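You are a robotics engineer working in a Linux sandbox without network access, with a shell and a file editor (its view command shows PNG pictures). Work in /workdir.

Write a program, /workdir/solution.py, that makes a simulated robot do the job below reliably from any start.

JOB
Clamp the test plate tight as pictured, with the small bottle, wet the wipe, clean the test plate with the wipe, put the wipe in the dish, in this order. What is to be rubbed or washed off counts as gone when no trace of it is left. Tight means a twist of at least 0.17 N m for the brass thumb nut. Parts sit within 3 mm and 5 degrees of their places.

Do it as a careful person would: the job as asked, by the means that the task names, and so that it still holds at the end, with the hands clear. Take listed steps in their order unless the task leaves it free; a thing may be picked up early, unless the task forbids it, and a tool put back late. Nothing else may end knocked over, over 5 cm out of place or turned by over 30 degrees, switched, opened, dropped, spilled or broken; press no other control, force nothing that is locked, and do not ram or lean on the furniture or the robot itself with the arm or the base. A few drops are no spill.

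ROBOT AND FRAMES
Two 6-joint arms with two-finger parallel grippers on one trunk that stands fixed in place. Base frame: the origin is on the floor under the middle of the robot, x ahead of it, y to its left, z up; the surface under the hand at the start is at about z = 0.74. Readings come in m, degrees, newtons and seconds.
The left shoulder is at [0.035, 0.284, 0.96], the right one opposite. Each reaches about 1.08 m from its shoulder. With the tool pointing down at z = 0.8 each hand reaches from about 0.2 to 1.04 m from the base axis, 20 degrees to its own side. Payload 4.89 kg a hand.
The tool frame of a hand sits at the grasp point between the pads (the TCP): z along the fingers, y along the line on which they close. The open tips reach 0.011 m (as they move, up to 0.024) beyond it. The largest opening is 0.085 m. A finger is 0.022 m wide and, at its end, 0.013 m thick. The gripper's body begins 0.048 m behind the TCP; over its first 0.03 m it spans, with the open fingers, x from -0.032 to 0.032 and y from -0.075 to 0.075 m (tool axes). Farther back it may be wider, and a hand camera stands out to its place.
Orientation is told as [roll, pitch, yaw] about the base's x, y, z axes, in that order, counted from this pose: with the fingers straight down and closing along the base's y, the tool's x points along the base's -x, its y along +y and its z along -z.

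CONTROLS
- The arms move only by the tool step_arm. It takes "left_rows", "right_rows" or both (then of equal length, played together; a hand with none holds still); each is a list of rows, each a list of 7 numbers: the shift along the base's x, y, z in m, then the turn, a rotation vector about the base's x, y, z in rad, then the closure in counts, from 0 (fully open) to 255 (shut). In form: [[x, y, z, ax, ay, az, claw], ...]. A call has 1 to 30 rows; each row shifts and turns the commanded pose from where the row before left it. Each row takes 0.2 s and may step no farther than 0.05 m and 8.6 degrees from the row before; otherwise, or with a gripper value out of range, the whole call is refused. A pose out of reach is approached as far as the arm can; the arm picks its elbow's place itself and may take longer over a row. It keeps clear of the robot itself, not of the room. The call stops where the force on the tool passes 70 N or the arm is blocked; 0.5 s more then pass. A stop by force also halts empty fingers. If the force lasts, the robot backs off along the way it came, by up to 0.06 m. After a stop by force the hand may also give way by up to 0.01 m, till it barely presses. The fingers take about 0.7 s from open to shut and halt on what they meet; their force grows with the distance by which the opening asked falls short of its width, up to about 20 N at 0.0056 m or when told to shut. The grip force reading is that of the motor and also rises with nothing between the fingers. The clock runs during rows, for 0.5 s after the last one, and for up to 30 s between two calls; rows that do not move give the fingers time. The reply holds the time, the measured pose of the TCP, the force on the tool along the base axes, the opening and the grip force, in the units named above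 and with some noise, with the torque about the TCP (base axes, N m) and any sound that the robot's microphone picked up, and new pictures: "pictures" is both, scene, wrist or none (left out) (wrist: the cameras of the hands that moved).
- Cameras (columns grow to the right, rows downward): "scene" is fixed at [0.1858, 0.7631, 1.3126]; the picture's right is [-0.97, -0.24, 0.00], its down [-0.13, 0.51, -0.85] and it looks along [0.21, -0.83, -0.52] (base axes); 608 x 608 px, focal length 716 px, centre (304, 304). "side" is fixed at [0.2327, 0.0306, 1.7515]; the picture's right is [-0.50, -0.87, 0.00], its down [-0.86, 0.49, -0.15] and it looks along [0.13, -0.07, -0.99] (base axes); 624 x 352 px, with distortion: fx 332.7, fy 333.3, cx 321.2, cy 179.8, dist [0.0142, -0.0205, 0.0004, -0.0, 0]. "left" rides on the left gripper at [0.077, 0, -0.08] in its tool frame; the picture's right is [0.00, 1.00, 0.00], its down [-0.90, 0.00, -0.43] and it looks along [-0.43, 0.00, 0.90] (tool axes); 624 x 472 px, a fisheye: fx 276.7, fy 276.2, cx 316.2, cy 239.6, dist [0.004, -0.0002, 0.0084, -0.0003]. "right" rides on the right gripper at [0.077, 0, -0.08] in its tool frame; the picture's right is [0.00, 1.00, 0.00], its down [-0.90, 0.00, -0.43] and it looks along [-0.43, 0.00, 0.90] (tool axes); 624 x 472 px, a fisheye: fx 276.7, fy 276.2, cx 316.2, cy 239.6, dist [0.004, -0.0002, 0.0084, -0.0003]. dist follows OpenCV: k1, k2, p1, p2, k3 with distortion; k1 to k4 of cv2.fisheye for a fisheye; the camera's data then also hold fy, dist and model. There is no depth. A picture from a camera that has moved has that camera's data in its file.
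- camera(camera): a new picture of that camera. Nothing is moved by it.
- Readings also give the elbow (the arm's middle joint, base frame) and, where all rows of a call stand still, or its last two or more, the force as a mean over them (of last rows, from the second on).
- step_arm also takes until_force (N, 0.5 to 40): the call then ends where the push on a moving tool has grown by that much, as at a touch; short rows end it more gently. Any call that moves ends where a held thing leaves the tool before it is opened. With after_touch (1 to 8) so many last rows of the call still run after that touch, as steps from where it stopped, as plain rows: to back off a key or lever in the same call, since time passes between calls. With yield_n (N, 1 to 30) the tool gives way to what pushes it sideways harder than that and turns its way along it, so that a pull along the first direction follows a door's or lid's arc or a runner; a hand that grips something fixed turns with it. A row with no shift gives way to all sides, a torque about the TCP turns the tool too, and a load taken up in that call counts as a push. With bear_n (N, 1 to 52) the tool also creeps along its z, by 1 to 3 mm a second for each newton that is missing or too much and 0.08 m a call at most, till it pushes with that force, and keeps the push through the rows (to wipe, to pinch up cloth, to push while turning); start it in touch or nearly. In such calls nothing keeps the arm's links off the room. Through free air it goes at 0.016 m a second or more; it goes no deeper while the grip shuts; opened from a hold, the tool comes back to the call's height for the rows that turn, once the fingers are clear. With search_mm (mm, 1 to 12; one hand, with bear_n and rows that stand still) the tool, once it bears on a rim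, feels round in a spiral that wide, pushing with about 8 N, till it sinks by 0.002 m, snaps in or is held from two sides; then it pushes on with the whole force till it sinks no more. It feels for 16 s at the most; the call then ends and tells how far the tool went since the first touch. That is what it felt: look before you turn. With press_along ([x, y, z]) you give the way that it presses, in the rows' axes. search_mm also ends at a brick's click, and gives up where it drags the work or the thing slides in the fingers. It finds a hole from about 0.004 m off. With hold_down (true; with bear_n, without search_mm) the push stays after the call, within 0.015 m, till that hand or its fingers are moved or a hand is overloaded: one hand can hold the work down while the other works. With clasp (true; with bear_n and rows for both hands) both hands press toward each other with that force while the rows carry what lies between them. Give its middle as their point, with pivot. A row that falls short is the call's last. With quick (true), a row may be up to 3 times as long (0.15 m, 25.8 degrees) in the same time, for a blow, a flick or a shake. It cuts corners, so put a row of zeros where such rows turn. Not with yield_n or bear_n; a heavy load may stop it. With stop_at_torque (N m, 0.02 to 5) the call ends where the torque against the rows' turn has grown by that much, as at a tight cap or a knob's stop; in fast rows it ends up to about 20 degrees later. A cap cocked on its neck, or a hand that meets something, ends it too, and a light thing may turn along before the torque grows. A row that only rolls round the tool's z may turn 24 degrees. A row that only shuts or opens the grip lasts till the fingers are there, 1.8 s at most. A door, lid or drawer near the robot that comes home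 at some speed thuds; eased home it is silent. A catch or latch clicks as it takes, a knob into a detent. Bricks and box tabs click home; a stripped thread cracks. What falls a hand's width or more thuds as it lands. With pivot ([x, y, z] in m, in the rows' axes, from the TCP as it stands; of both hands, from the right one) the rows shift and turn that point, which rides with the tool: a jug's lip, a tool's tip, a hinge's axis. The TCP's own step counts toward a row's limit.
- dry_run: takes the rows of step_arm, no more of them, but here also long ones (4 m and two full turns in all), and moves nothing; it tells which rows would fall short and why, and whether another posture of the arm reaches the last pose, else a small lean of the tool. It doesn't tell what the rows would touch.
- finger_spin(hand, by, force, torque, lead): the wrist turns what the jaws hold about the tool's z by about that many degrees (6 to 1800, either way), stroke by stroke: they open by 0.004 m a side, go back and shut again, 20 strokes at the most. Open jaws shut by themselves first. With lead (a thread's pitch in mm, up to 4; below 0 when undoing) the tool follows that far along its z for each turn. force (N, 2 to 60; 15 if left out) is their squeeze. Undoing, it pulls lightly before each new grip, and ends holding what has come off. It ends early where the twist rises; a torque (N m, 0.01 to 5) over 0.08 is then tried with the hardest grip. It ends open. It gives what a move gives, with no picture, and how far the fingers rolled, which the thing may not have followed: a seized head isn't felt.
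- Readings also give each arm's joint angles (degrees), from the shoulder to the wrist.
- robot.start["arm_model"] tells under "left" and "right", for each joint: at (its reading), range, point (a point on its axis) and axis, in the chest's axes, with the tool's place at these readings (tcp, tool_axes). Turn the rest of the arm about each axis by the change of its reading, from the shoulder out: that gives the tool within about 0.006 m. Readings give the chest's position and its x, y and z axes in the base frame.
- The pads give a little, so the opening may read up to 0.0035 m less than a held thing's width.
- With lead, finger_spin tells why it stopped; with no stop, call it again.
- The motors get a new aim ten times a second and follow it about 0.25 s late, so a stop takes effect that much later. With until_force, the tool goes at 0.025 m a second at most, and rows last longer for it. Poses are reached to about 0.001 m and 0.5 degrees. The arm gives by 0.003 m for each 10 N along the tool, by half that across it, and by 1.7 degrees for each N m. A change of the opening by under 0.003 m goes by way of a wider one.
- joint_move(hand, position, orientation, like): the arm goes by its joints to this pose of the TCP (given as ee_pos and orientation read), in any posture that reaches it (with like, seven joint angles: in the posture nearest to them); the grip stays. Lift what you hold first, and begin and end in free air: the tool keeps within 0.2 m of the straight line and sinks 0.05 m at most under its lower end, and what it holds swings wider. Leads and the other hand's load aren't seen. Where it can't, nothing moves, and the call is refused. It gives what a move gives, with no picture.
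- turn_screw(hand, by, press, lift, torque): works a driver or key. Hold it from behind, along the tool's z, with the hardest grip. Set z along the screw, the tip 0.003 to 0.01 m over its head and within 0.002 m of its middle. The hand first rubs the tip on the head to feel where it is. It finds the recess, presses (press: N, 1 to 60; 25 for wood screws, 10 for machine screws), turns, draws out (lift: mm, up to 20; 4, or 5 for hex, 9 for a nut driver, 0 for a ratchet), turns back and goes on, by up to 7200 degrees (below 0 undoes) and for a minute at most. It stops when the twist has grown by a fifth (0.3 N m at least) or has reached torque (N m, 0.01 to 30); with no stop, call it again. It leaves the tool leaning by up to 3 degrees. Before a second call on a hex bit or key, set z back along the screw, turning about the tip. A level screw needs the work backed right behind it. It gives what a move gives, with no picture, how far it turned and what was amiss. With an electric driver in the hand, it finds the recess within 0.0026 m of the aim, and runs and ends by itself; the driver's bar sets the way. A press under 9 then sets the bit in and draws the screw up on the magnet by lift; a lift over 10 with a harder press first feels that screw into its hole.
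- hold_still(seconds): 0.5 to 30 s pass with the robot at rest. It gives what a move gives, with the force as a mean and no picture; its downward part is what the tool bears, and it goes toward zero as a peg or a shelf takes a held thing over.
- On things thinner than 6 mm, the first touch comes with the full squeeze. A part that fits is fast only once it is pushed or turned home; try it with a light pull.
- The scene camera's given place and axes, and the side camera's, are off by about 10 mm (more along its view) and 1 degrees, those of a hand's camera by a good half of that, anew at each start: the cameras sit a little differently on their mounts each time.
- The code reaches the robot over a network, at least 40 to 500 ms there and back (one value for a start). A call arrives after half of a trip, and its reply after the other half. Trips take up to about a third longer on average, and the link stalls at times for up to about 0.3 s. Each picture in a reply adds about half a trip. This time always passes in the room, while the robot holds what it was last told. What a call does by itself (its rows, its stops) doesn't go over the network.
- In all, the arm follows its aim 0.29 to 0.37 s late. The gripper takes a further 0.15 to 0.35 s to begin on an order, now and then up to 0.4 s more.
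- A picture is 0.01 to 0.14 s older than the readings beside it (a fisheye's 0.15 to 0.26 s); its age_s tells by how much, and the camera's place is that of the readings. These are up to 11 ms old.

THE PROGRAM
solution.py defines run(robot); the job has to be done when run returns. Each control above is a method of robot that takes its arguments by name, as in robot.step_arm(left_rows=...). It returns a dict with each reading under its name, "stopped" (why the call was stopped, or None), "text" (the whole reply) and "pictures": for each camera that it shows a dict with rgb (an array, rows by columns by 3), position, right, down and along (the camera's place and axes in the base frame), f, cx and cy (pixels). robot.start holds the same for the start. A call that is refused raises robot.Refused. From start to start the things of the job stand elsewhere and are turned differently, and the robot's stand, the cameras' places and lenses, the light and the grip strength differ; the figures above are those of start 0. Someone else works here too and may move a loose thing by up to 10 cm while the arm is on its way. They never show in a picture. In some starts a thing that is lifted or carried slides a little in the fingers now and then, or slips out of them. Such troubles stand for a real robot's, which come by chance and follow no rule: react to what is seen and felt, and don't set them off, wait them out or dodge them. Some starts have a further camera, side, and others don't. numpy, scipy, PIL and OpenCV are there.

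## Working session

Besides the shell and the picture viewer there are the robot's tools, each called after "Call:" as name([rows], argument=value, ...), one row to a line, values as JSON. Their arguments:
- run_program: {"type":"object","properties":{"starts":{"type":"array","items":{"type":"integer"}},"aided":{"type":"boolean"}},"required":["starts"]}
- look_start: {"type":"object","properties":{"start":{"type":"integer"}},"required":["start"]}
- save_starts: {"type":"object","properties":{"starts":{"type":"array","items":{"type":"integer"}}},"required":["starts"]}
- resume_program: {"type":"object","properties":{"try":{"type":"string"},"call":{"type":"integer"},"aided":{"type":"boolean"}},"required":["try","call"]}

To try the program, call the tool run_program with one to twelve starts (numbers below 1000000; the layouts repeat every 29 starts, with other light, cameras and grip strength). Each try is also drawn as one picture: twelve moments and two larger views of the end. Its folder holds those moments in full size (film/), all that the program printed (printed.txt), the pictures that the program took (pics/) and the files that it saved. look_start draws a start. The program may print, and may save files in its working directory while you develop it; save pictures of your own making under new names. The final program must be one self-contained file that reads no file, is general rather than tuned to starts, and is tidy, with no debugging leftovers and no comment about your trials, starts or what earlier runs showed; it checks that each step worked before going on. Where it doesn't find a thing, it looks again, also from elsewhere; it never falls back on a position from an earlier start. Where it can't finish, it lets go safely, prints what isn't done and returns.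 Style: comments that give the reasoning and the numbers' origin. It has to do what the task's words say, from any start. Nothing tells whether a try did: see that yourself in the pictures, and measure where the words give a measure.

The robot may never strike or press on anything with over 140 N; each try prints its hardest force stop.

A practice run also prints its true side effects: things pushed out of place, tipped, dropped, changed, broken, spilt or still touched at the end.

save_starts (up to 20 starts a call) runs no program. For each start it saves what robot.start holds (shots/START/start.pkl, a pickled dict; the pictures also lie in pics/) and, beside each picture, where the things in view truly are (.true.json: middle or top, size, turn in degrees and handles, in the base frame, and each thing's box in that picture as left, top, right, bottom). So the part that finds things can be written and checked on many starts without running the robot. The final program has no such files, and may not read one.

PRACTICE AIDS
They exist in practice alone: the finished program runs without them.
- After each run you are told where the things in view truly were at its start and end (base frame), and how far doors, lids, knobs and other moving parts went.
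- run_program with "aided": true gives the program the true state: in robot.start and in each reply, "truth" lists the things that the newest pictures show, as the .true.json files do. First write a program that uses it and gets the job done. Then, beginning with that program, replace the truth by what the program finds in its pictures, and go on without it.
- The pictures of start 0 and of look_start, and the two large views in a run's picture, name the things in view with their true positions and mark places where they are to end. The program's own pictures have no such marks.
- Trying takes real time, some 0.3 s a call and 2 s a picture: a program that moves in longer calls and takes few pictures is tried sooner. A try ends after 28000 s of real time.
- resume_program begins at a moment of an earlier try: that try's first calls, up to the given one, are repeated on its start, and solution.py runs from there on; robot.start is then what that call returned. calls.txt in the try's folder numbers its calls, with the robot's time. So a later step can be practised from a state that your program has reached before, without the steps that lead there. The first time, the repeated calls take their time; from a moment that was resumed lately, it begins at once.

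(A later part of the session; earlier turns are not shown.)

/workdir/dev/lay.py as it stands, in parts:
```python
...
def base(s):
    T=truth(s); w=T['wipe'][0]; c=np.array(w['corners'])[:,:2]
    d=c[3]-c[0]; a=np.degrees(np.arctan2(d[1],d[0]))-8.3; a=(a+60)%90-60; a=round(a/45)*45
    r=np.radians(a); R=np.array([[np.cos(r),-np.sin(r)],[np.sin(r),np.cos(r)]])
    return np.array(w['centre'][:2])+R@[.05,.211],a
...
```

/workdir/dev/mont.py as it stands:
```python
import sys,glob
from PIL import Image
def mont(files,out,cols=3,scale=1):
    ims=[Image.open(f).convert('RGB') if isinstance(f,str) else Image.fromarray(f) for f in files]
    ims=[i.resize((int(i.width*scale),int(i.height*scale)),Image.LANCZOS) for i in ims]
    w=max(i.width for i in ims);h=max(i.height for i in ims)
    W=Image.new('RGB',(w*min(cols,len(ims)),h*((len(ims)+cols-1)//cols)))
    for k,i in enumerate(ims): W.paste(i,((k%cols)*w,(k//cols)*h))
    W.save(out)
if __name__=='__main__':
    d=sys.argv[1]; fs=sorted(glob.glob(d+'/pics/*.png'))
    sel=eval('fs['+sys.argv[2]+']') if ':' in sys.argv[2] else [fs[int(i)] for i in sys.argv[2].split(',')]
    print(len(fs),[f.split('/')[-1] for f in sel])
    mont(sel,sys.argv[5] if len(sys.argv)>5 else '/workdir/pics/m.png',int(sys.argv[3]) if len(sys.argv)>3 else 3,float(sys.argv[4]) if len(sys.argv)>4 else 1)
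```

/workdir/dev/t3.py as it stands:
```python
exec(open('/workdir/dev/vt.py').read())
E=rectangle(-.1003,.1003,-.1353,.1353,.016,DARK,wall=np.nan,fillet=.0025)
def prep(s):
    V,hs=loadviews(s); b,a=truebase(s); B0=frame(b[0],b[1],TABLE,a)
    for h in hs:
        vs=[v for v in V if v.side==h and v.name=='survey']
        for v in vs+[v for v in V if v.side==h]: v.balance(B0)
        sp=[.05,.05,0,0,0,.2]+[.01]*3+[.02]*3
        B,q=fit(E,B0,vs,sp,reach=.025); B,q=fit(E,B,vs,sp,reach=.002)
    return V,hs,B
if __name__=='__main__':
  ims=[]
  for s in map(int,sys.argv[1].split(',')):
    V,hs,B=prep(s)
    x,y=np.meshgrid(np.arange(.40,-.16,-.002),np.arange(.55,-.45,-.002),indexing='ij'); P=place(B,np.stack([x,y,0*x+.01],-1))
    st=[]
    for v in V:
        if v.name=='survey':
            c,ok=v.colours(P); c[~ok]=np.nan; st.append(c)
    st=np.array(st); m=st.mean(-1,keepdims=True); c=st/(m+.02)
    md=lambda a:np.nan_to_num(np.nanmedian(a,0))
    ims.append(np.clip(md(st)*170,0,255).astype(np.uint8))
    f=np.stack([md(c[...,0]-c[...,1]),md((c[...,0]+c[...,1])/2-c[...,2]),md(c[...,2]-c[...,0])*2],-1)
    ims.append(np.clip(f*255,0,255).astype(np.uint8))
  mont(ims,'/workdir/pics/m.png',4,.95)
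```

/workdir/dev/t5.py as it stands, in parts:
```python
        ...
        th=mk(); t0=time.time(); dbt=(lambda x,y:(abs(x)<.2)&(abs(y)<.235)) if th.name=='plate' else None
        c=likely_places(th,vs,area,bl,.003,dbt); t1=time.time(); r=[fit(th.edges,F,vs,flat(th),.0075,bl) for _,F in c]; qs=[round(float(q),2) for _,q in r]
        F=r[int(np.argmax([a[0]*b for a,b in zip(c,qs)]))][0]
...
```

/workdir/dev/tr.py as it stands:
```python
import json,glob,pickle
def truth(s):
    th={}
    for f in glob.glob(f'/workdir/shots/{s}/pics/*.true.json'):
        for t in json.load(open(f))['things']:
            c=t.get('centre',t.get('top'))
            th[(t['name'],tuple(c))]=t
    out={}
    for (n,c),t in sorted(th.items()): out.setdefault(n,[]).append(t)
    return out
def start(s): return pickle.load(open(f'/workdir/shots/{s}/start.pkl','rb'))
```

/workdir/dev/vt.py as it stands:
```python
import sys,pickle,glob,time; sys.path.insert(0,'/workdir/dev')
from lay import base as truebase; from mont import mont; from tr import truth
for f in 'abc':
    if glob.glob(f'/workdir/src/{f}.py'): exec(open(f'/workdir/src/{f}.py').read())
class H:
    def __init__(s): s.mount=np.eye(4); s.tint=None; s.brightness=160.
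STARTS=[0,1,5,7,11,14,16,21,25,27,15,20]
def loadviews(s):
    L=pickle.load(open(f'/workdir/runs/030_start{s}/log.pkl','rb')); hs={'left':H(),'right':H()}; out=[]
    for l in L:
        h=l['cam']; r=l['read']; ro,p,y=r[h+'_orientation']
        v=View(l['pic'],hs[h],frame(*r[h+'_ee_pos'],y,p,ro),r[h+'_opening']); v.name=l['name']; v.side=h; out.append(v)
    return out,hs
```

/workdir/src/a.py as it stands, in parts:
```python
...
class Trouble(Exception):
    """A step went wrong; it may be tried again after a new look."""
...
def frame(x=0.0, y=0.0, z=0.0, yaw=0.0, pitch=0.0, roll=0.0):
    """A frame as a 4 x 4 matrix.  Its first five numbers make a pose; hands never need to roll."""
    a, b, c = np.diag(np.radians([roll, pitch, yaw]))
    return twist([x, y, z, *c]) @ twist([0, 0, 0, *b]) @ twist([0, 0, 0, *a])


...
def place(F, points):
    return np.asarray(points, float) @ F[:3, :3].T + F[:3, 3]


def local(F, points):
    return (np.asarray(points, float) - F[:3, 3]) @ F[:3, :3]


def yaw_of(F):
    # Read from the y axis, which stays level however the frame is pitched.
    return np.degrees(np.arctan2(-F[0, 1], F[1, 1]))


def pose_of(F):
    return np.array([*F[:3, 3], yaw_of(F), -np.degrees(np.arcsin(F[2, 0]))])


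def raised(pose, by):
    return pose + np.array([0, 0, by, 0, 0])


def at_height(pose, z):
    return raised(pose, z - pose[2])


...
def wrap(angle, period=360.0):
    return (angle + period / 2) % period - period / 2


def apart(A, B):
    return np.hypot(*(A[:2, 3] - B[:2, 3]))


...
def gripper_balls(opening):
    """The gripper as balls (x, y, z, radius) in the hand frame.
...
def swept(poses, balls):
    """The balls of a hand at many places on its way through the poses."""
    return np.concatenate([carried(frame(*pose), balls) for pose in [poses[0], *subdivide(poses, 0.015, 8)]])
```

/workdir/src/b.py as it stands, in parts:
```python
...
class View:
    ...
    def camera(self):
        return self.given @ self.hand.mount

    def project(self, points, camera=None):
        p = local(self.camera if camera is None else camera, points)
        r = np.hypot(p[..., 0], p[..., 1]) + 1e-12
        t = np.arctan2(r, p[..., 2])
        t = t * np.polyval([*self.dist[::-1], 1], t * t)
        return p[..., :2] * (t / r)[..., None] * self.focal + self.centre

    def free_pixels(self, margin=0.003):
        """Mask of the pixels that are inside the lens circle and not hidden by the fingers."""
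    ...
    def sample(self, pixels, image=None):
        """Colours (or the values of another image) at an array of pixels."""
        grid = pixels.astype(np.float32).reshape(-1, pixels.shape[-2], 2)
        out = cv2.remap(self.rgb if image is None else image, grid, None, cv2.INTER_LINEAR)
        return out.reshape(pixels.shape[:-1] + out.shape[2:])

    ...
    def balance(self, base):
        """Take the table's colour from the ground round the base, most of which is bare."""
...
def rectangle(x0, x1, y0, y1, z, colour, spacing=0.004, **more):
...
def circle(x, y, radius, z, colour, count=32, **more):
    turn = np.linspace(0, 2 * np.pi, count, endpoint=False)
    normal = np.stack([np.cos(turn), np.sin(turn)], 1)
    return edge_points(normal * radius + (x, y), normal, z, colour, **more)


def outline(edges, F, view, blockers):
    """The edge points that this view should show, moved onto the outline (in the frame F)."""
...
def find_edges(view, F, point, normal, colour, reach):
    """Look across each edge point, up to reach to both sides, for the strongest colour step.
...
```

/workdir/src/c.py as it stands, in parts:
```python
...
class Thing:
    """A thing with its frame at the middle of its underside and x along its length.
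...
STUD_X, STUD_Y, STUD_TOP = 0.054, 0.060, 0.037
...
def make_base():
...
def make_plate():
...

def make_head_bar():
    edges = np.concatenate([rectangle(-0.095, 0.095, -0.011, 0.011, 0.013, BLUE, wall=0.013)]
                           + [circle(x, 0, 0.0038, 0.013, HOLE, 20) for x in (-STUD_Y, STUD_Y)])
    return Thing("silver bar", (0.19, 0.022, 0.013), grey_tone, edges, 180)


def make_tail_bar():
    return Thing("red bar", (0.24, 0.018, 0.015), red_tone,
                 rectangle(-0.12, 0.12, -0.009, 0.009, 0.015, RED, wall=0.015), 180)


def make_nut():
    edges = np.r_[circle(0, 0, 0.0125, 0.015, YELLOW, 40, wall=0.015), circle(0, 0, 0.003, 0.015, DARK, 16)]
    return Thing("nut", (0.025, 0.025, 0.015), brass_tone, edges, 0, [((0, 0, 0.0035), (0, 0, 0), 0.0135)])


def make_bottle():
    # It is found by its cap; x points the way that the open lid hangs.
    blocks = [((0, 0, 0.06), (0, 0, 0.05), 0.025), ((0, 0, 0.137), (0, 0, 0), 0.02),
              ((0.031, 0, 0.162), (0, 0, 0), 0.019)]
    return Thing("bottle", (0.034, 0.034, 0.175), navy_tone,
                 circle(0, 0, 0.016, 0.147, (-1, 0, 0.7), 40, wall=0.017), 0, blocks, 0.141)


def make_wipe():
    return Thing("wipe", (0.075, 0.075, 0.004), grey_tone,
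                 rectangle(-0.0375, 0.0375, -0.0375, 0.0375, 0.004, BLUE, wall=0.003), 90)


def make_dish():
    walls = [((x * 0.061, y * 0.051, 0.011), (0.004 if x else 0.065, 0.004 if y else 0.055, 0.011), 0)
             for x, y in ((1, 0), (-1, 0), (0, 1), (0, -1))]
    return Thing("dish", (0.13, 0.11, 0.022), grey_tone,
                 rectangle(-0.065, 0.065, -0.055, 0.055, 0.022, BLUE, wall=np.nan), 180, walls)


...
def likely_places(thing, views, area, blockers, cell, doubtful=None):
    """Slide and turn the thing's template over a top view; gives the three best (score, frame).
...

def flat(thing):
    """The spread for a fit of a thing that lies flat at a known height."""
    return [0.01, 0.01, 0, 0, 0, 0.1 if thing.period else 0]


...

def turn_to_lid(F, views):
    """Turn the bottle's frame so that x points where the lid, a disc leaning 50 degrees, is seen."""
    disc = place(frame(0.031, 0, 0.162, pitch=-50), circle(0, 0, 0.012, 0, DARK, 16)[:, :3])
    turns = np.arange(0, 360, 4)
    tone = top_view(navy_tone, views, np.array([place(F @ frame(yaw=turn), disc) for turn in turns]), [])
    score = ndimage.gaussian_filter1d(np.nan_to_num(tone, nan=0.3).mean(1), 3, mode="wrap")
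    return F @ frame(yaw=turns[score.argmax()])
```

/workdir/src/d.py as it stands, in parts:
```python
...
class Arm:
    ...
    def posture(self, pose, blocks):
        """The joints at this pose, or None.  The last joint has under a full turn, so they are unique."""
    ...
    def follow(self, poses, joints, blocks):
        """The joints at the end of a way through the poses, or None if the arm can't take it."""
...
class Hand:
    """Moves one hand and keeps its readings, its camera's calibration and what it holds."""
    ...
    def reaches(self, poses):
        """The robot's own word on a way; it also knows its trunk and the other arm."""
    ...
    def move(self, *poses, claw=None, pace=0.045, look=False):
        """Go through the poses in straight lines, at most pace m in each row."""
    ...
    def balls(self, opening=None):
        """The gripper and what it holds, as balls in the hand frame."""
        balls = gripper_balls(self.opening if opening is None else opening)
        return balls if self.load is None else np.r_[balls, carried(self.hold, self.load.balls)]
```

```bash
cd /workdir; cat > dev/dbg.py <<'EOF'
def overlay(th,F,v,blockers=(),size=None,zoom=4,at=None,reach=.002,edges=None):
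    pt,n,c=outline(th.edges if edges is None else edges,F,v,blockers)
    ctr=v.project(place(F,[0,0,th.level] if at is None else at)); size=size or (70,70)
    im=cv2.getRectSubPix(v.rgb,size,tuple(map(float,ctr))); im=np.clip(cv2.resize(im,None,fx=zoom,fy=zoom,interpolation=cv2.INTER_CUBIC),0,255).astype(np.uint8)
    P=lambda p:tuple(((p-ctr)*zoom+(np.array(size)*zoom-1)/2).round().astype(int).tolist())
    if len(pt):
        px,ac,ok=find_edges(v,F,pt,n,c,reach)
        for a,b,o in zip(v.project(place(F,pt)),px,ok):
            cv2.circle(im,P(a),1,(0,255,0) if o else (255,0,255),-1)
            if o: cv2.line(im,P(a),P(b),(255,0,0))
    return im
EOF
cat > dev/t8.py <<'EOF'
__name__='x'; exec(open('/workdir/dev/t3.py').read()); exec(open('/workdir/dev/dbg.py').read())
ims=[]
for s in (5,27,21):
    V,hs,B=prep(s); T=truth(s); vs=[v for v in V if v.name=='survey']
    for th,t,at in ((make_nut(),T['brass thumb nut'][0],None),(make_nut(),T['brass thumb nut'][1],None),(make_head_bar(),T['head clamp bar'][0],[.075,0,.01])):
        F,q=fit(th.edges,frame(*t['centre'][:2],TABLE,t.get('yaw',0)),vs,flat(th)); 
        w=sorted([v for v in vs if v.sample(v.project(F[None,:3,3]),v.free_pixels())[0]>0],key=lambda v:np.linalg.norm(v.camera[:3,3]-F[:3,3]))
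        ims+=[overlay(th,F,v,size=(46,46),zoom=5,at=at) for v in (w[0],w[2])]
mont(ims,'/workdir/pics/m.png',6,1)
EOF
python3 dev/t8.py
```

```text
(no output)
```

View /workdir/pics/m.png

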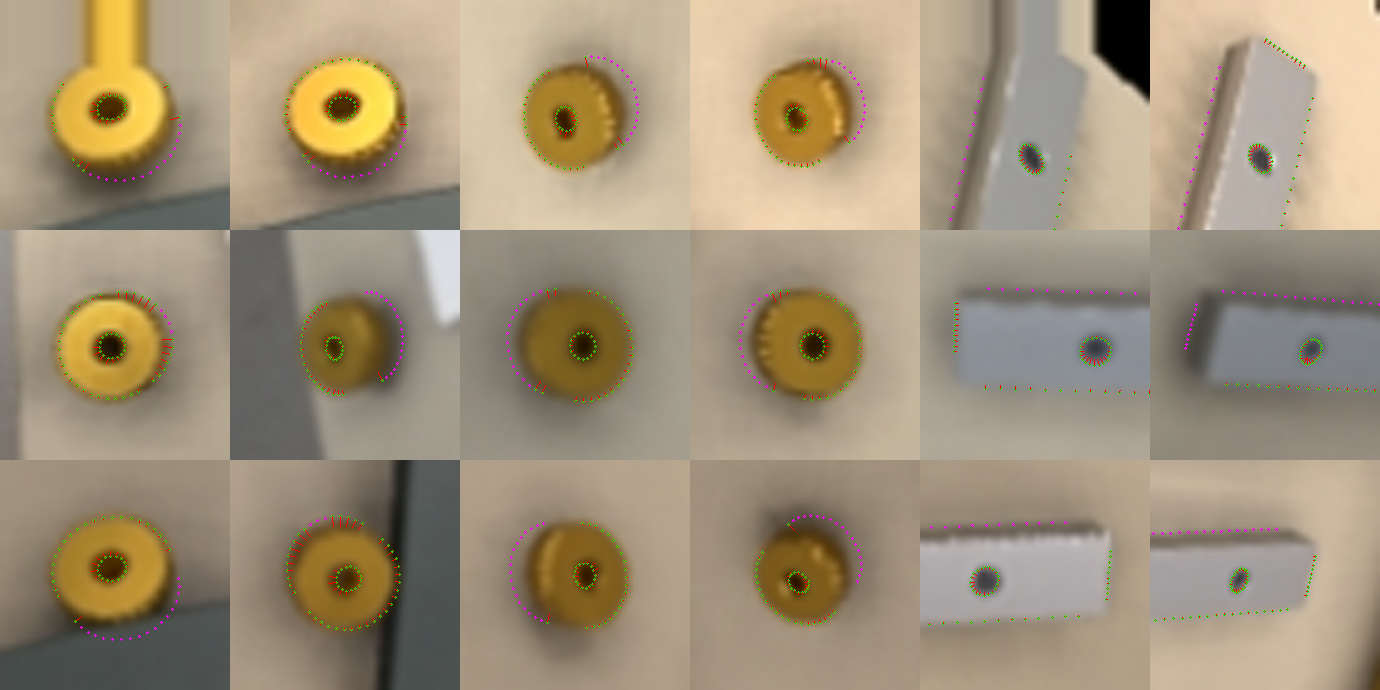

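```bash
cd /workdir; cat > dev/t9.py <<'EOF'
__name__='x'; exec(open('/workdir/dev/t3.py').read())
from scipy.optimize import minimize
D=[]
for s in (5,27,21,1,7,14,16):
    V,hs,B=prep(s); T=truth(s)
    for h in hs: D.append((T,[v for v in V if v.side==h and v.name!='over']))
def resid(E,F,vs,sp):
    F,q=fit(E,F,vs,sp,.004); r=[]
    for v in vs:
        pt,n,c=outline(E,F,v,())
        if len(pt):
            px,ac,ok=find_edges(v,F,pt,n,c,.002); m=((px-v.project(place(F,pt)))*ac).sum(1)*np.linalg.norm(place(F,pt)-v.camera[:3,3],axis=1)/.277
            r+=[(*p,*nn[:2],mm,(local(F,v.camera[:3,3])-p)@nn) for p,nn,mm,o in zip(pt,n,m,ok) if o]
    return F,q,np.array(r)
for wall,fil in((.008,0),(.009,.001),(.007,0)):
    E=np.r_[circle(0,0,.0125,.015,YELLOW,40,wall=wall,fillet=fil),circle(0,0,.0032,.015,DARK,16)]; R=[];Q=[];Z=[]
    for T,vs in D:
        for t in T['brass thumb nut']:
            F,q,r=resid(E,frame(*t['centre'][:2],TABLE),vs,[.01,.01,.003,0,0,0])
            if q>.5: R.append(r); Q.append(q); Z.append(F[2,3]-TABLE)
    R=np.concatenate(R); rad=np.hypot(R[:,0],R[:,1])
    print('nut',wall,fil,np.mean(Q).round(2),'z',(np.median(Z)*1e3).round(2),'hole',np.median(R[rad<.005,5]).round(2),'far',np.median(R[(rad>.005)&(R[:,6]<0),5]).round(2),'near',np.median(R[(rad>.005)&(R[:,6]>0.03),5]).round(2))
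for fil in(0,.001):
    E=np.concatenate([rectangle(-0.095,0.095,-0.011,0.011,0.013,BLUE,fillet=fil)]+[circle(x,0,0.0036,0.013,HOLE,20) for x in(-STUD_Y,STUD_Y)]); R=[];Q=[];Z=[]
    for T,vs in D:
        t=T['head clamp bar'][0]; F,q,r=resid(E,frame(*t['centre'][:2],TABLE,t['yaw']),vs,[.01,.01,.003,0,0,.1])
        if q>.4: R.append(r); Q.append(q); Z.append(F[2,3]-TABLE)
    R=np.concatenate(R); hole=np.hypot(abs(R[:,0])-.06,R[:,1])<.005; m=lambda k:(np.median(R[k,5]).round(2),int(k.sum()))
    print('bar',fil,np.mean(Q).round(2),'z',(np.median(Z)*1e3).round(2),'hole',m(hole),'side far',m(~hole&(R[:,4]!=0)&(R[:,6]<0)),'side near',m(~hole&(R[:,4]!=0)&(R[:,6]>0)),'end far',m(~hole&(R[:,4]==0)&(R[:,6]<0)),'end near',m(~hole&(R[:,4]==0)&(R[:,6]>0)))
for fil in(0,.001):
    E=rectangle(-0.12,0.12,-0.009,0.009,0.015,RED,wall=.015,fillet=fil); R=[];Q=[];Z=[]
    for T,vs in D:
        t=T['tail clamp bar'][0]; F,q,r=resid(E,frame(*t['centre'][:2],TABLE,t['yaw']),vs,[.01,.01,.003,0,0,.1])
        if q>.4: R.append(r); Q.append(q); Z.append(F[2,3]-TABLE)
    R=np.concatenate(R); m=lambda k:(np.median(R[k,5]).round(2),int(k.sum()))
    print('red',fil,np.mean(Q).round(2),'z',(np.median(Z)*1e3).round(2),'side far',m((R[:,4]!=0)&(R[:,6]<0)),'side near',m((R[:,4]!=0)&(R[:,6]>0)),'end far',m((R[:,4]==0)&(R[:,6]<0)),'end near',m((R[:,4]==0)&(R[:,6]>0)))
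EOF
python3 dev/t9.py
```

```text
nut 0.008 0 0.96 z -1.04 hole 0.01 far -0.32 near -0.5
nut 0.009 0.001 0.94 z -0.3 hole 0.09 far -0.3 near -1.19
nut 0.007 0 0.95 z -1.11 hole 0.03 far -0.26 near -0.21
bar 0 0.95 z -0.25 hole (np.float64(-0.27), 3077) side far (np.float64(0.14), 3493) side near (np.float64(0.13), 3554) end far (np.float64(-0.21), 627) end near (np.float64(0.01), 921)
bar 0.001 0.95 z 0.36 hole (np.float64(-0.25), 3051) side far (np.float64(0.04), 3490) side near (np.float64(-0.03), 3571) end far (np.float64(-0.23), 629) end near (np.float64(-0.41), 924)
red 0 0.9 z -0.2 side far (np.float64(-0.9), 4597) side near (np.float64(-0.85), 4626) end far (np.float64(-0.75), 830) end near (np.float64(-0.64), 730)
red 0.001 0.86 z 0.2 side far (np.float64(-1.01), 4586) side near (np.float64(-1.13), 4569) end far (np.float64(-0.72), 820) end near (np.float64(-0.8), 697)
```

```bash
cd /workdir; python3 - <<'EOF'
s=open('src/c.py').read()
old=s[s.index("def make_head_bar"):s.index("def make_bottle")]
new='''def make_head_bar():
    # Its side walls mirror the table, so the top edges count from every side.
    edges = np.concatenate([rectangle(-0.095, 0.095, -0.011, 0.011, 0.013, ANY)]
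                           + [circle(x, 0, 0.0034, 0.013, DARK, 20) for x in (-STUD_Y, STUD_Y)])
    return Thing("silver bar", (0.19, 0.022, 0.013), grey_tone, edges, 180)


def make_tail_bar():
    return Thing("red bar", (0.24, 0.018, 0.015), red_tone,
                 rectangle(-0.1195, 0.1195, -0.0085, 0.0085, 0.015, RED, wall=0.015), 180)


def make_nut():
    # A knurled disc on a narrower collar.
    edges = np.r_[circle(0, 0, 0.0122, 0.0142, YELLOW, 40, wall=0.0065), circle(0, 0, 0.0032, 0.0142, DARK, 16)]
    return Thing("nut", (0.025, 0.025, 0.015), brass_tone, edges, 0, [((0, 0, 0.0075), (0, 0, 0), 0.0125)])


'''
s=s.replace(old,new)
old=s[s.index("def flat(thing)"):s.index("def turn_to_lid")]
new='''def settle(thing, F, views, blockers, reach=0.007):
    """Fit a thing that rests on something: it lies about level, at about the height of F."""
    if thing.period:
        return fit(thing.edges, F, views, [0.01, 0.01, 0, 0, 0, 0.1], reach, blockers)
    return fit(thing.edges, F, views, [0.01, 0.01], reach, blockers)


def search(thing, views, area, blockers, cell=0.003, doubtful=None):
    """How well the thing's look and edges match the views at best (0: nowhere), and its frame there."""
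    best = 0.0, None
    for score, F in likely_places(thing, views, area, blockers, cell, doubtful):
        if score > 0.35:
            F, quality = settle(thing, F, views, blockers, 2.5 * cell)
            if quality > 0.3 and score * quality > best[0]:
                best = score * quality, F
    return best


'''
s=s.replace(old,new)
open('src/c.py','w').write(s)
s=open('dev/t5.py').read()
s=s.replace("fit(th.edges,F,vs,flat(th),.0075,bl)","settle(th,F,vs,bl,.0075)")
open('dev/t5.py','w').write(s)
EOF
python3 dev/t5.py 0,11,5,21,27,25
python3 - <<'EOF'
import sys; sys.path.insert(0,'/workdir/dev')
from lay import *
import numpy as np
for h in('left','right'):
    P=np.array([start(s)[h+'_ee_pos'] for s in range(29)]); print(h,P.min(0),P.max(0))
EOF
```

```text
0: | bot 2.2 2 s0.55/0.47 q0.89/0.14 | red 1.7 -0 s0.90/0.65 q0.92/0.04 | pla 1.4 0 s0.66/0.41 q0.66/0.54 | dis 0.6 -1 s0.91/0.53 q0.90/0.16 | wip 2.0 0 s0.96/0.49 q0.95/0.16 | sil 1.2 -0 s0.91/0.74 q0.91/0.00 | nut 1.6 0 s0.89/0.86 q1.00/0.98 | nut 0.8 0 s0.86/0.31 q0.98/0.98 
11: | bot 1.5 -1 s0.49/0.19 q0.88/0.00 | red 2.0 -0 s0.77/0.58 q0.81/0.01 | pla 1.0 -0 s0.44/0.27 q0.38/0.05 | dis 1.5 0 s0.92/0.55 q0.86/0.18 | wip 0.1 0 s0.96/0.53 q0.85/0.10 | sil 0.5 0 s0.85/0.72 q0.91/0.02 | nut 1.4 0 s0.94/0.87 q0.97/1.00 | nut 1.8 0 s0.87/0.33 q1.00/0.68 
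5: | bot 1.6 3 s0.68/0.22 q0.94/0.13 | red 1.3 0 s0.94/0.72 q0.90/0.05 | pla 1.5 0 s0.75/0.42 q0.90/0.68 | dis 0.8 0 s0.92/0.53 q0.94/0.15 | wip 2.0 0 s0.98/0.37 q0.95/0.09 | sil 0.8 -0 s0.94/0.71 q0.90/0.02 | nut 1.5 0 s0.94/0.89 q0.97/1.00 | nut 1.2 0 s0.89/0.33 q1.00/0.63 
21: | bot 1.1 2 s0.86/0.53 q0.99/0.09 | red 0.4 -0 s0.95/0.71 q0.91/0.00 | pla 0.8 -0 s0.82/0.54 q0.98/0.69 | dis 1.8 -0 s0.88/0.44 q0.90/0.13 | wip 1.9 0 s0.98/0.37 q0.99/0.11 | sil 1.9 -0 s0.88/0.63 q0.96/0.13 | nut 1.4 0 s0.91/0.86 q0.99/0.99 | nut 1.6 0 s0.86/0.31 q0.99/0.64 
27: | bot 2.8 -6 s0.58/0.45 q0.87/0.06 | red 2.2 -0 s0.91/0.68 q0.91/0.05 | pla 1.4 -0 s0.80/0.50 q0.98/0.66 | dis 1.0 -0 s0.91/0.42 q0.87/0.00 | wip 2.3 0 s0.98/0.37 q0.94/0.30 | sil 2.0 1 s0.98/0.68 q0.86/0.23 | nut 1.1 0 s0.95/0.85 q0.99/0.94 | nut 0.7 0 s0.85/0.32 q0.94/0.57 
25: | bot 2.0 -3 s0.66/0.03 q0.85/0.12 | red 1.5 -1 s0.90/0.74 q0.93/0.02 | pla 1.1 -0 s0.81/0.54 q0.95/0.67 | dis 0.7 0 s0.85/0.40 q0.70/0.11 | wip 1.7 0 s0.95/0.50 q0.92/0.11 | sil 1.4 -0 s0.94/0.68 q0.82/0.00 | nut 1.4 0 s0.90/0.89 q0.96/0.99 | nut 1.0 0 s0.90/0.37 q0.96/0.96 
left [0.5027 0.1022 0.9922] [0.7048 0.5065 1.0955]
right [ 0.5099 -0.4099  0.9895] [ 0.7034 -0.0029  1.0973]
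```

```bash
cd /workdir; cat > src/e.py <<'EOF'


# ---------------------------------------------------------------- looking and getting about

HIGH = 0.97  # a TCP height at which the fingertips pass 30 mm over the bottle, the tallest loose thing


class Room:
    """What is known of the work place, and how a hand looks at it and moves through it.

    One hand works at a time; the other waits at the side.
    """

    def __init__(self, robot):
        self.robot, self.hands = robot, [Hand(robot, "right"), Hand(robot, "left")]
        self.hand = self.hands[0]
        self.base, self.plate, self.head_bar, self.tail_bar = make_base(), make_plate(), make_head_bar(), make_tail_bar()
        self.bottle, self.wipe, self.dish, self.nuts = make_bottle(), make_wipe(), make_dish(), [make_nut(), make_nut()]
        # What stands out best comes first, as each find hides its place from the later searches.
        self.things = [self.bottle, self.tail_bar, self.plate, self.dish, self.wipe, self.head_bar, *self.nuts]
        self.whim, self.dice = 0.0, np.random.default_rng(0)

    def on_base(self, *pose):
        return self.base.frame @ frame(*pose)

    # ----- obstacles

    def furniture(self):
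        """The leaflet's leaning stand (wherever along the bench it is), the wall and the scrap tray."""
        return [(self.on_base(0.27, 0.06, 0, 0, 36) @ frame(0.02, 0, 0.165), (0.02, 0.34, 0.165), 0),
                (self.on_base(0.63, 0, 0), (0.1, 2, 2), 0), (self.on_base(0.05, 0.505, 0), (0.15, 0.07, 0.035), 0)]

    def blocks(self, *left_out):
        things = [thing for thing in [self.base, *self.things] if thing not in left_out]
        return [block for thing in things for block in thing.blocks()] + self.furniture()

    def tall_blocks(self, *left_out):
        """What the links of an arm could meet."""
        table = (self.on_base(0, 0, -0.02), (2, 2, 0.02), 0)
        return [table] + self.furniture() + ([] if self.bottle in left_out else self.bottle.blocks())

    def blockers(self, thing, level=0.0):
        """What may hide a thing that rests at this level above the table."""
        out = self.base.blocks()[:1] if level < BASE_TOP / 2 else []
        for other in self.things:
            if other is not thing and other is not self.hand.load and other.frame is not None:
                if other is not self.plate and other.frame[2, 3] + other.size[2] > TABLE + level + 0.002:
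                    out += [(other.frame @ frame(z=0.011), other.size / 2, 0)] if other is self.dish else other.blocks()
        return out

    # ----- ways

    def route(self, hand, start, goal, joints, balls, floor, left_out=()):
        """A way up, across and down, at the lowest clear height from floor on, and the joints at its end."""
        blocks, turn = self.blocks(*left_out), wrap(goal[3] - start[3])
        for via, turn in itertools.product((False, True), (turn, turn - np.copysign(360, turn))):
            end = np.r_[goal[:3], start[3] + turn, goal[4]]
            middle = [np.r_[self.on_base(0.03)[:3, 3], (start[3:] + end[3:]) / 2]] if via else []
            for z in np.arange(max(start[2], end[2], floor), 1.2, 0.02):
                across = [at_height(pose, z) for pose in (start, *middle, end)]
                if gap(swept(across, balls), blocks) > 0.015:
                    arrived = hand.arm.follow([start, *across, end], joints, self.tall_blocks(*left_out))
                    if arrived is not None:
                        return [*across, end], arrived
                    break
        return None, None

    def travel(self, goal, floor=None, **options):
        """Take the working hand to a pose.  Loads stay low, so that a slip does little harm."""
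        hand = self.hand
        if floor is None:
            floor = 0 if hand.load or np.hypot(*(goal - hand.pose)[:2]) < 0.03 else HIGH
        way, _ = self.route(hand, hand.pose, goal, hand.joints, hand.balls(), floor, [hand.load])
        if way is None:
            raise Trouble(f"the {hand.side} hand has no clear way")
        hand.move(*way, **options)

    def use(self, hand):
        """Let this hand work, after the other has gone to its side."""
        if hand is not self.hand:
            self.park()
            self.hand = hand
            # The two arms' readings differ by some tenths of a mm, so each has its own base.
            self.base.frame = self.base.frame if hand.base is None else hand.base

    def park(self):
        self.travel(np.array([0.38, 0.55 * self.hand.sign, 1.15, 0, 0]), claw=0)

    def choose(self, options, left_out=()):
        """The cheapest option that its arm can do, or None; that hand then is the working one.

        An option is a cost, a hand, legs and a note for the caller.  A leg is a list of poses
        that the hand goes through; from leg to leg it travels.  After a failure the costs
        are blurred, so that the next attempt goes another way.
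        """
        options = sorted(options, key=lambda option: option[0] + self.whim * self.dice.random()
                         + 0.25 * (option[1] is not self.hand))
        links, known, refusals = self.tall_blocks(*left_out), {}, 0

        def can_do(hand, leg):
            key = hand.side, np.round(leg, 3).tobytes()
            if key not in known:
                joints = hand.arm.posture(leg[0], links)
                known[key] = joints is not None and hand.arm.follow(leg, joints, links) is not None
            return known[key]

        for _, hand, legs, note in options:
            if refusals < 40 and all(can_do(hand, leg) for leg in legs):
                way = self.whole_way(hand, legs, left_out)
                if way:
                    self.use(hand)
                    if hand.reaches(way):
                        return legs, note
                refusals += 1
        return None, None

    def whole_way(self, hand, legs, left_out):
        way, joints = [hand.pose], hand.joints
        for leg in legs:
            more, joints = self.route(hand, way[-1], leg[0], joints, gripper_balls(0.04), HIGH, left_out)
            if more is None:
                return None
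            leg = [pose + more[-1] - leg[0] for pose in leg]
            way, joints = way + more + leg[1:], hand.arm.follow(leg, joints, self.tall_blocks(*left_out))
            if joints is None:
                return None
        return way[1:]

    def room_at(self, leg, balls, blocks):
        """The clearance along a leg and on the way straight down to it."""
        return gap(swept([raised(leg[0], 0.18), *leg], balls), blocks)

    # ----- looking

    def look(self, *poses, **options):
        """A picture from the working hand, after it has gone through these poses."""
        self.hand.move(*poses or [self.hand.pose], look=True, **options)
        return self.last_view()

    def last_view(self):
        view = self.hand.view()
        view.balance(self.base.frame)
        return view

    def look_down(self, F, height, hands=None):
        """A picture of a spot from the given height over it, with the hand turned as little as may be."""
        options, blocks = [], self.blocks()
        for hand, yaw, more in itertools.product(hands or self.hands, range(-180, 180, 30), (0, 0.05, 0.1, 0.15)):
            # The camera sits 0.077 m behind the TCP and the fingers hide what lies ahead of it.
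            pose = pose_of(frame(*F[:3, 3], yaw) @ frame(0.03, 0, height + more))
            if self.room_at([pose], gripper_balls(0.085), blocks) > 0.015:
                options.append((abs(wrap(yaw - hand.pose[3])) / 720 + 4 * more, hand, [[pose]], None))
        legs, _ = self.choose(options)
        if legs is None:
            raise Trouble("no place to look from")
        self.travel(legs[0][0], claw=0, look=True)
        return self.last_view()

    def find_base(self):
        """Find the base in pictures from high up, before the table's colour is known."""
        views = []
        for x, y in ((0.42, 0.22), (0.58, 0.2), (0.4, 0.32)):
            for hand in self.hands:
                hand.move(at_height(hand.pose, 1.1), np.array([x, y * hand.sign, 1.1, 0, 0]), claw=0, look=True)
                views.append(hand.view())
                views[-1].table_colour = np.percentile(views[-1].rgb.mean(2)[views[-1].free_pixels() > 0], 75)
            area = frame(z=TABLE), (0.15, 0.95), (-0.45, 0.45)
            score, F = likely_places(self.base, views, area, [], 0.008)[0]
            if score > 0.4:
                # The studs are on the side away from the robot.
                self.base.frame = frame(*F[:3, 3], wrap(yaw_of(F), 180))
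                for view in views:
                    view.balance(self.base.frame)
                return views
        raise Trouble("the base is not to be seen")

    def survey(self, hand):
        """Pictures of the whole work place; the first ones of a hand also calibrate its camera."""
        self.use(hand)
        views, s = [], hand.sign
        for x, y, z, yaw in ((0.05, 0.22, 0.26, 0), (0.16, 0.15, 0.29, 0), (0.03, -0.04, 0.24, -80),
                             (0.05, 0, 0.24, 0), (0.03, 0.04, 0.24, 80)):
            blur = self.whim * self.dice.uniform(-0.05, 0.05, 2)
            pose = pose_of(self.on_base(x + blur[0], y * s + blur[1], z, yaw * s))
            if self.choose([(0, hand, [[pose]], None)])[0]:
                self.travel(pose, claw=0, look=True)
                views.append(self.last_view())
        if hand.base is None:
            self.calibrate(views, 0.025)
        return views

    def calibrate(self, views, reach):
        """Fit the camera's mount, given to about 6 mm and 0.6 degrees, together with the base's place."""
        spread = [0.05, 0.05, 0, 0, 0, 0.2] + [0.01] * 3 + [0.02] * 3
        F, before = self.base.frame, self.hand.mount
        for window in (reach, 0.002):
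            F, quality = fit(self.base.edges, F, views, spread, window, self.blockers(self.base, BASE_TOP))
        print(f"DBG calibrate {self.hand.side} q={quality:.2f} base {pose_of(F).round(4)}")
        if quality < 0.7:
            self.hand.mount = before
            raise Trouble("the base's edges don't fit the pictures")
        self.hand.base = self.base.frame = F

    def find(self, thing, views, near=None):
        """Search the views for a thing, on the table and on the base, everywhere or near a frame."""
        results = []
        for level in (0, BASE_TOP):
            limits = np.array([(-0.18, 0.38), (-0.42, 0.5)] if level == 0 else [(-0.2, 0.2), (-0.24, 0.24)])
            if near is not None:
                middle, reach = local(self.base.frame, near[:3, 3])[:2, None], 0.12 + thing.size[0] / 2
                limits = np.clip(limits, middle - reach, middle + reach)
            if np.diff(limits).min() > 0.03 and (level == 0 or max(results)[0] < 0.6):
                # A plate that is wedged under the base sinks out of sight up to 0.1 m from it.
                beside_base = (lambda x, y: (abs(x) < 0.2) & (abs(y) < 0.235)) if thing is self.plate else None
                merit, F = search(thing, views, (self.on_base(0, 0, level), *limits), self.blockers(thing, level),
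                                  doubtful=None if level else beside_base)
                twins = [nut.frame for nut in self.nuts if thing in self.nuts and nut is not thing]
                if F is not None and all(other is None or apart(F, other) > 0.015 for other in twins):
                    results.append((merit, level, F))
            results.append((0, -1 - level, None))
        merit, _, thing.frame = max(results, key=lambda result: result[0])
        print(f"DBG find {thing.name} merit {merit:.2f}", None if thing.frame is None else pose_of(thing.frame).round(4))
        if thing is self.bottle and thing.frame is not None:
            thing.frame = turn_to_lid(thing.frame, views)

    def locate(self, *things):
        """Make sure that the places of these things are known, with new surveys if need be."""
        views = []
        for hand in sorted(self.hands, key=lambda hand: hand is not self.hand):
            if any(thing.frame is None for thing in things):
                views += self.survey(hand)
                for thing in self.things:
                    if thing.frame is None:
                        self.find(thing, views)
        for thing in things:
            if thing.frame is None:
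                raise Trouble(f"the {thing.name} is not to be seen")

    def check(self, thing, view, leeway=0.008):
        """Measure a thing again in a close picture; it is a trouble if it isn't where it was."""
        before = thing.frame
        F, quality = settle(thing, before, [view], self.blockers(thing, before[2, 3] - TABLE))
        print(f"DBG check {thing.name} q={quality:.2f} moved {(local(before, F[:3, 3]) * 1e3).round(1)} {wrap(yaw_of(F) - yaw_of(before)):.2f}")
        if quality > (0.75 if thing is self.plate else 0.5):
            thing.frame = F
        else:
            self.find(thing, [view], before)
        if thing.frame is None or apart(thing.frame, before) > leeway:
            raise Trouble(f"the {thing.name} is not where it was")
        turn = wrap(yaw_of(thing.frame) - yaw_of(before))
        if thing is not self.bottle:
            # Keep calling the same end x, so that a planned grip stays the same.
            thing.frame = thing.frame @ frame(yaw=(wrap(turn, thing.period) if thing.period else 0) - turn)
        if abs(wrap(yaw_of(thing.frame) - yaw_of(before))) > (25 if thing is self.bottle else 6):
            raise Trouble(f"the {thing.name} has been turned")

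    def get_acquainted(self):
        """Find the base, calibrate both cameras and find all loose things."""
        views = self.find_base()
        self.hand = self.hands[1]
        for hand in self.hands:
            own = self.survey(hand)
            views += own
            if self.bottle.frame is None:
                self.find(self.bottle, [view for view in views if view.hand is hand])
            if self.bottle.frame is not None:
                # Views from close by pin down the camera's shift, which far ones mix up with its turn.
                for y, yaw in ((0.03, 70), (0.03, -70), (0, 0)):
                    pose = pose_of(self.on_base(0, y, 0.1, yaw * hand.sign))
                    if self.room_at([pose], gripper_balls(0.085), self.blocks()) > 0.025:
                        if self.choose([(0, hand, [[pose]], None)])[0]:
                            self.travel(pose, floor=0, look=True)
                            own.append(self.last_view())
                self.calibrate(own, 0.002)
        for thing in self.things:
            thing.frame = None
        for thing in self.things:
            self.find(thing, views)
EOF
```

```text
(no output)
```

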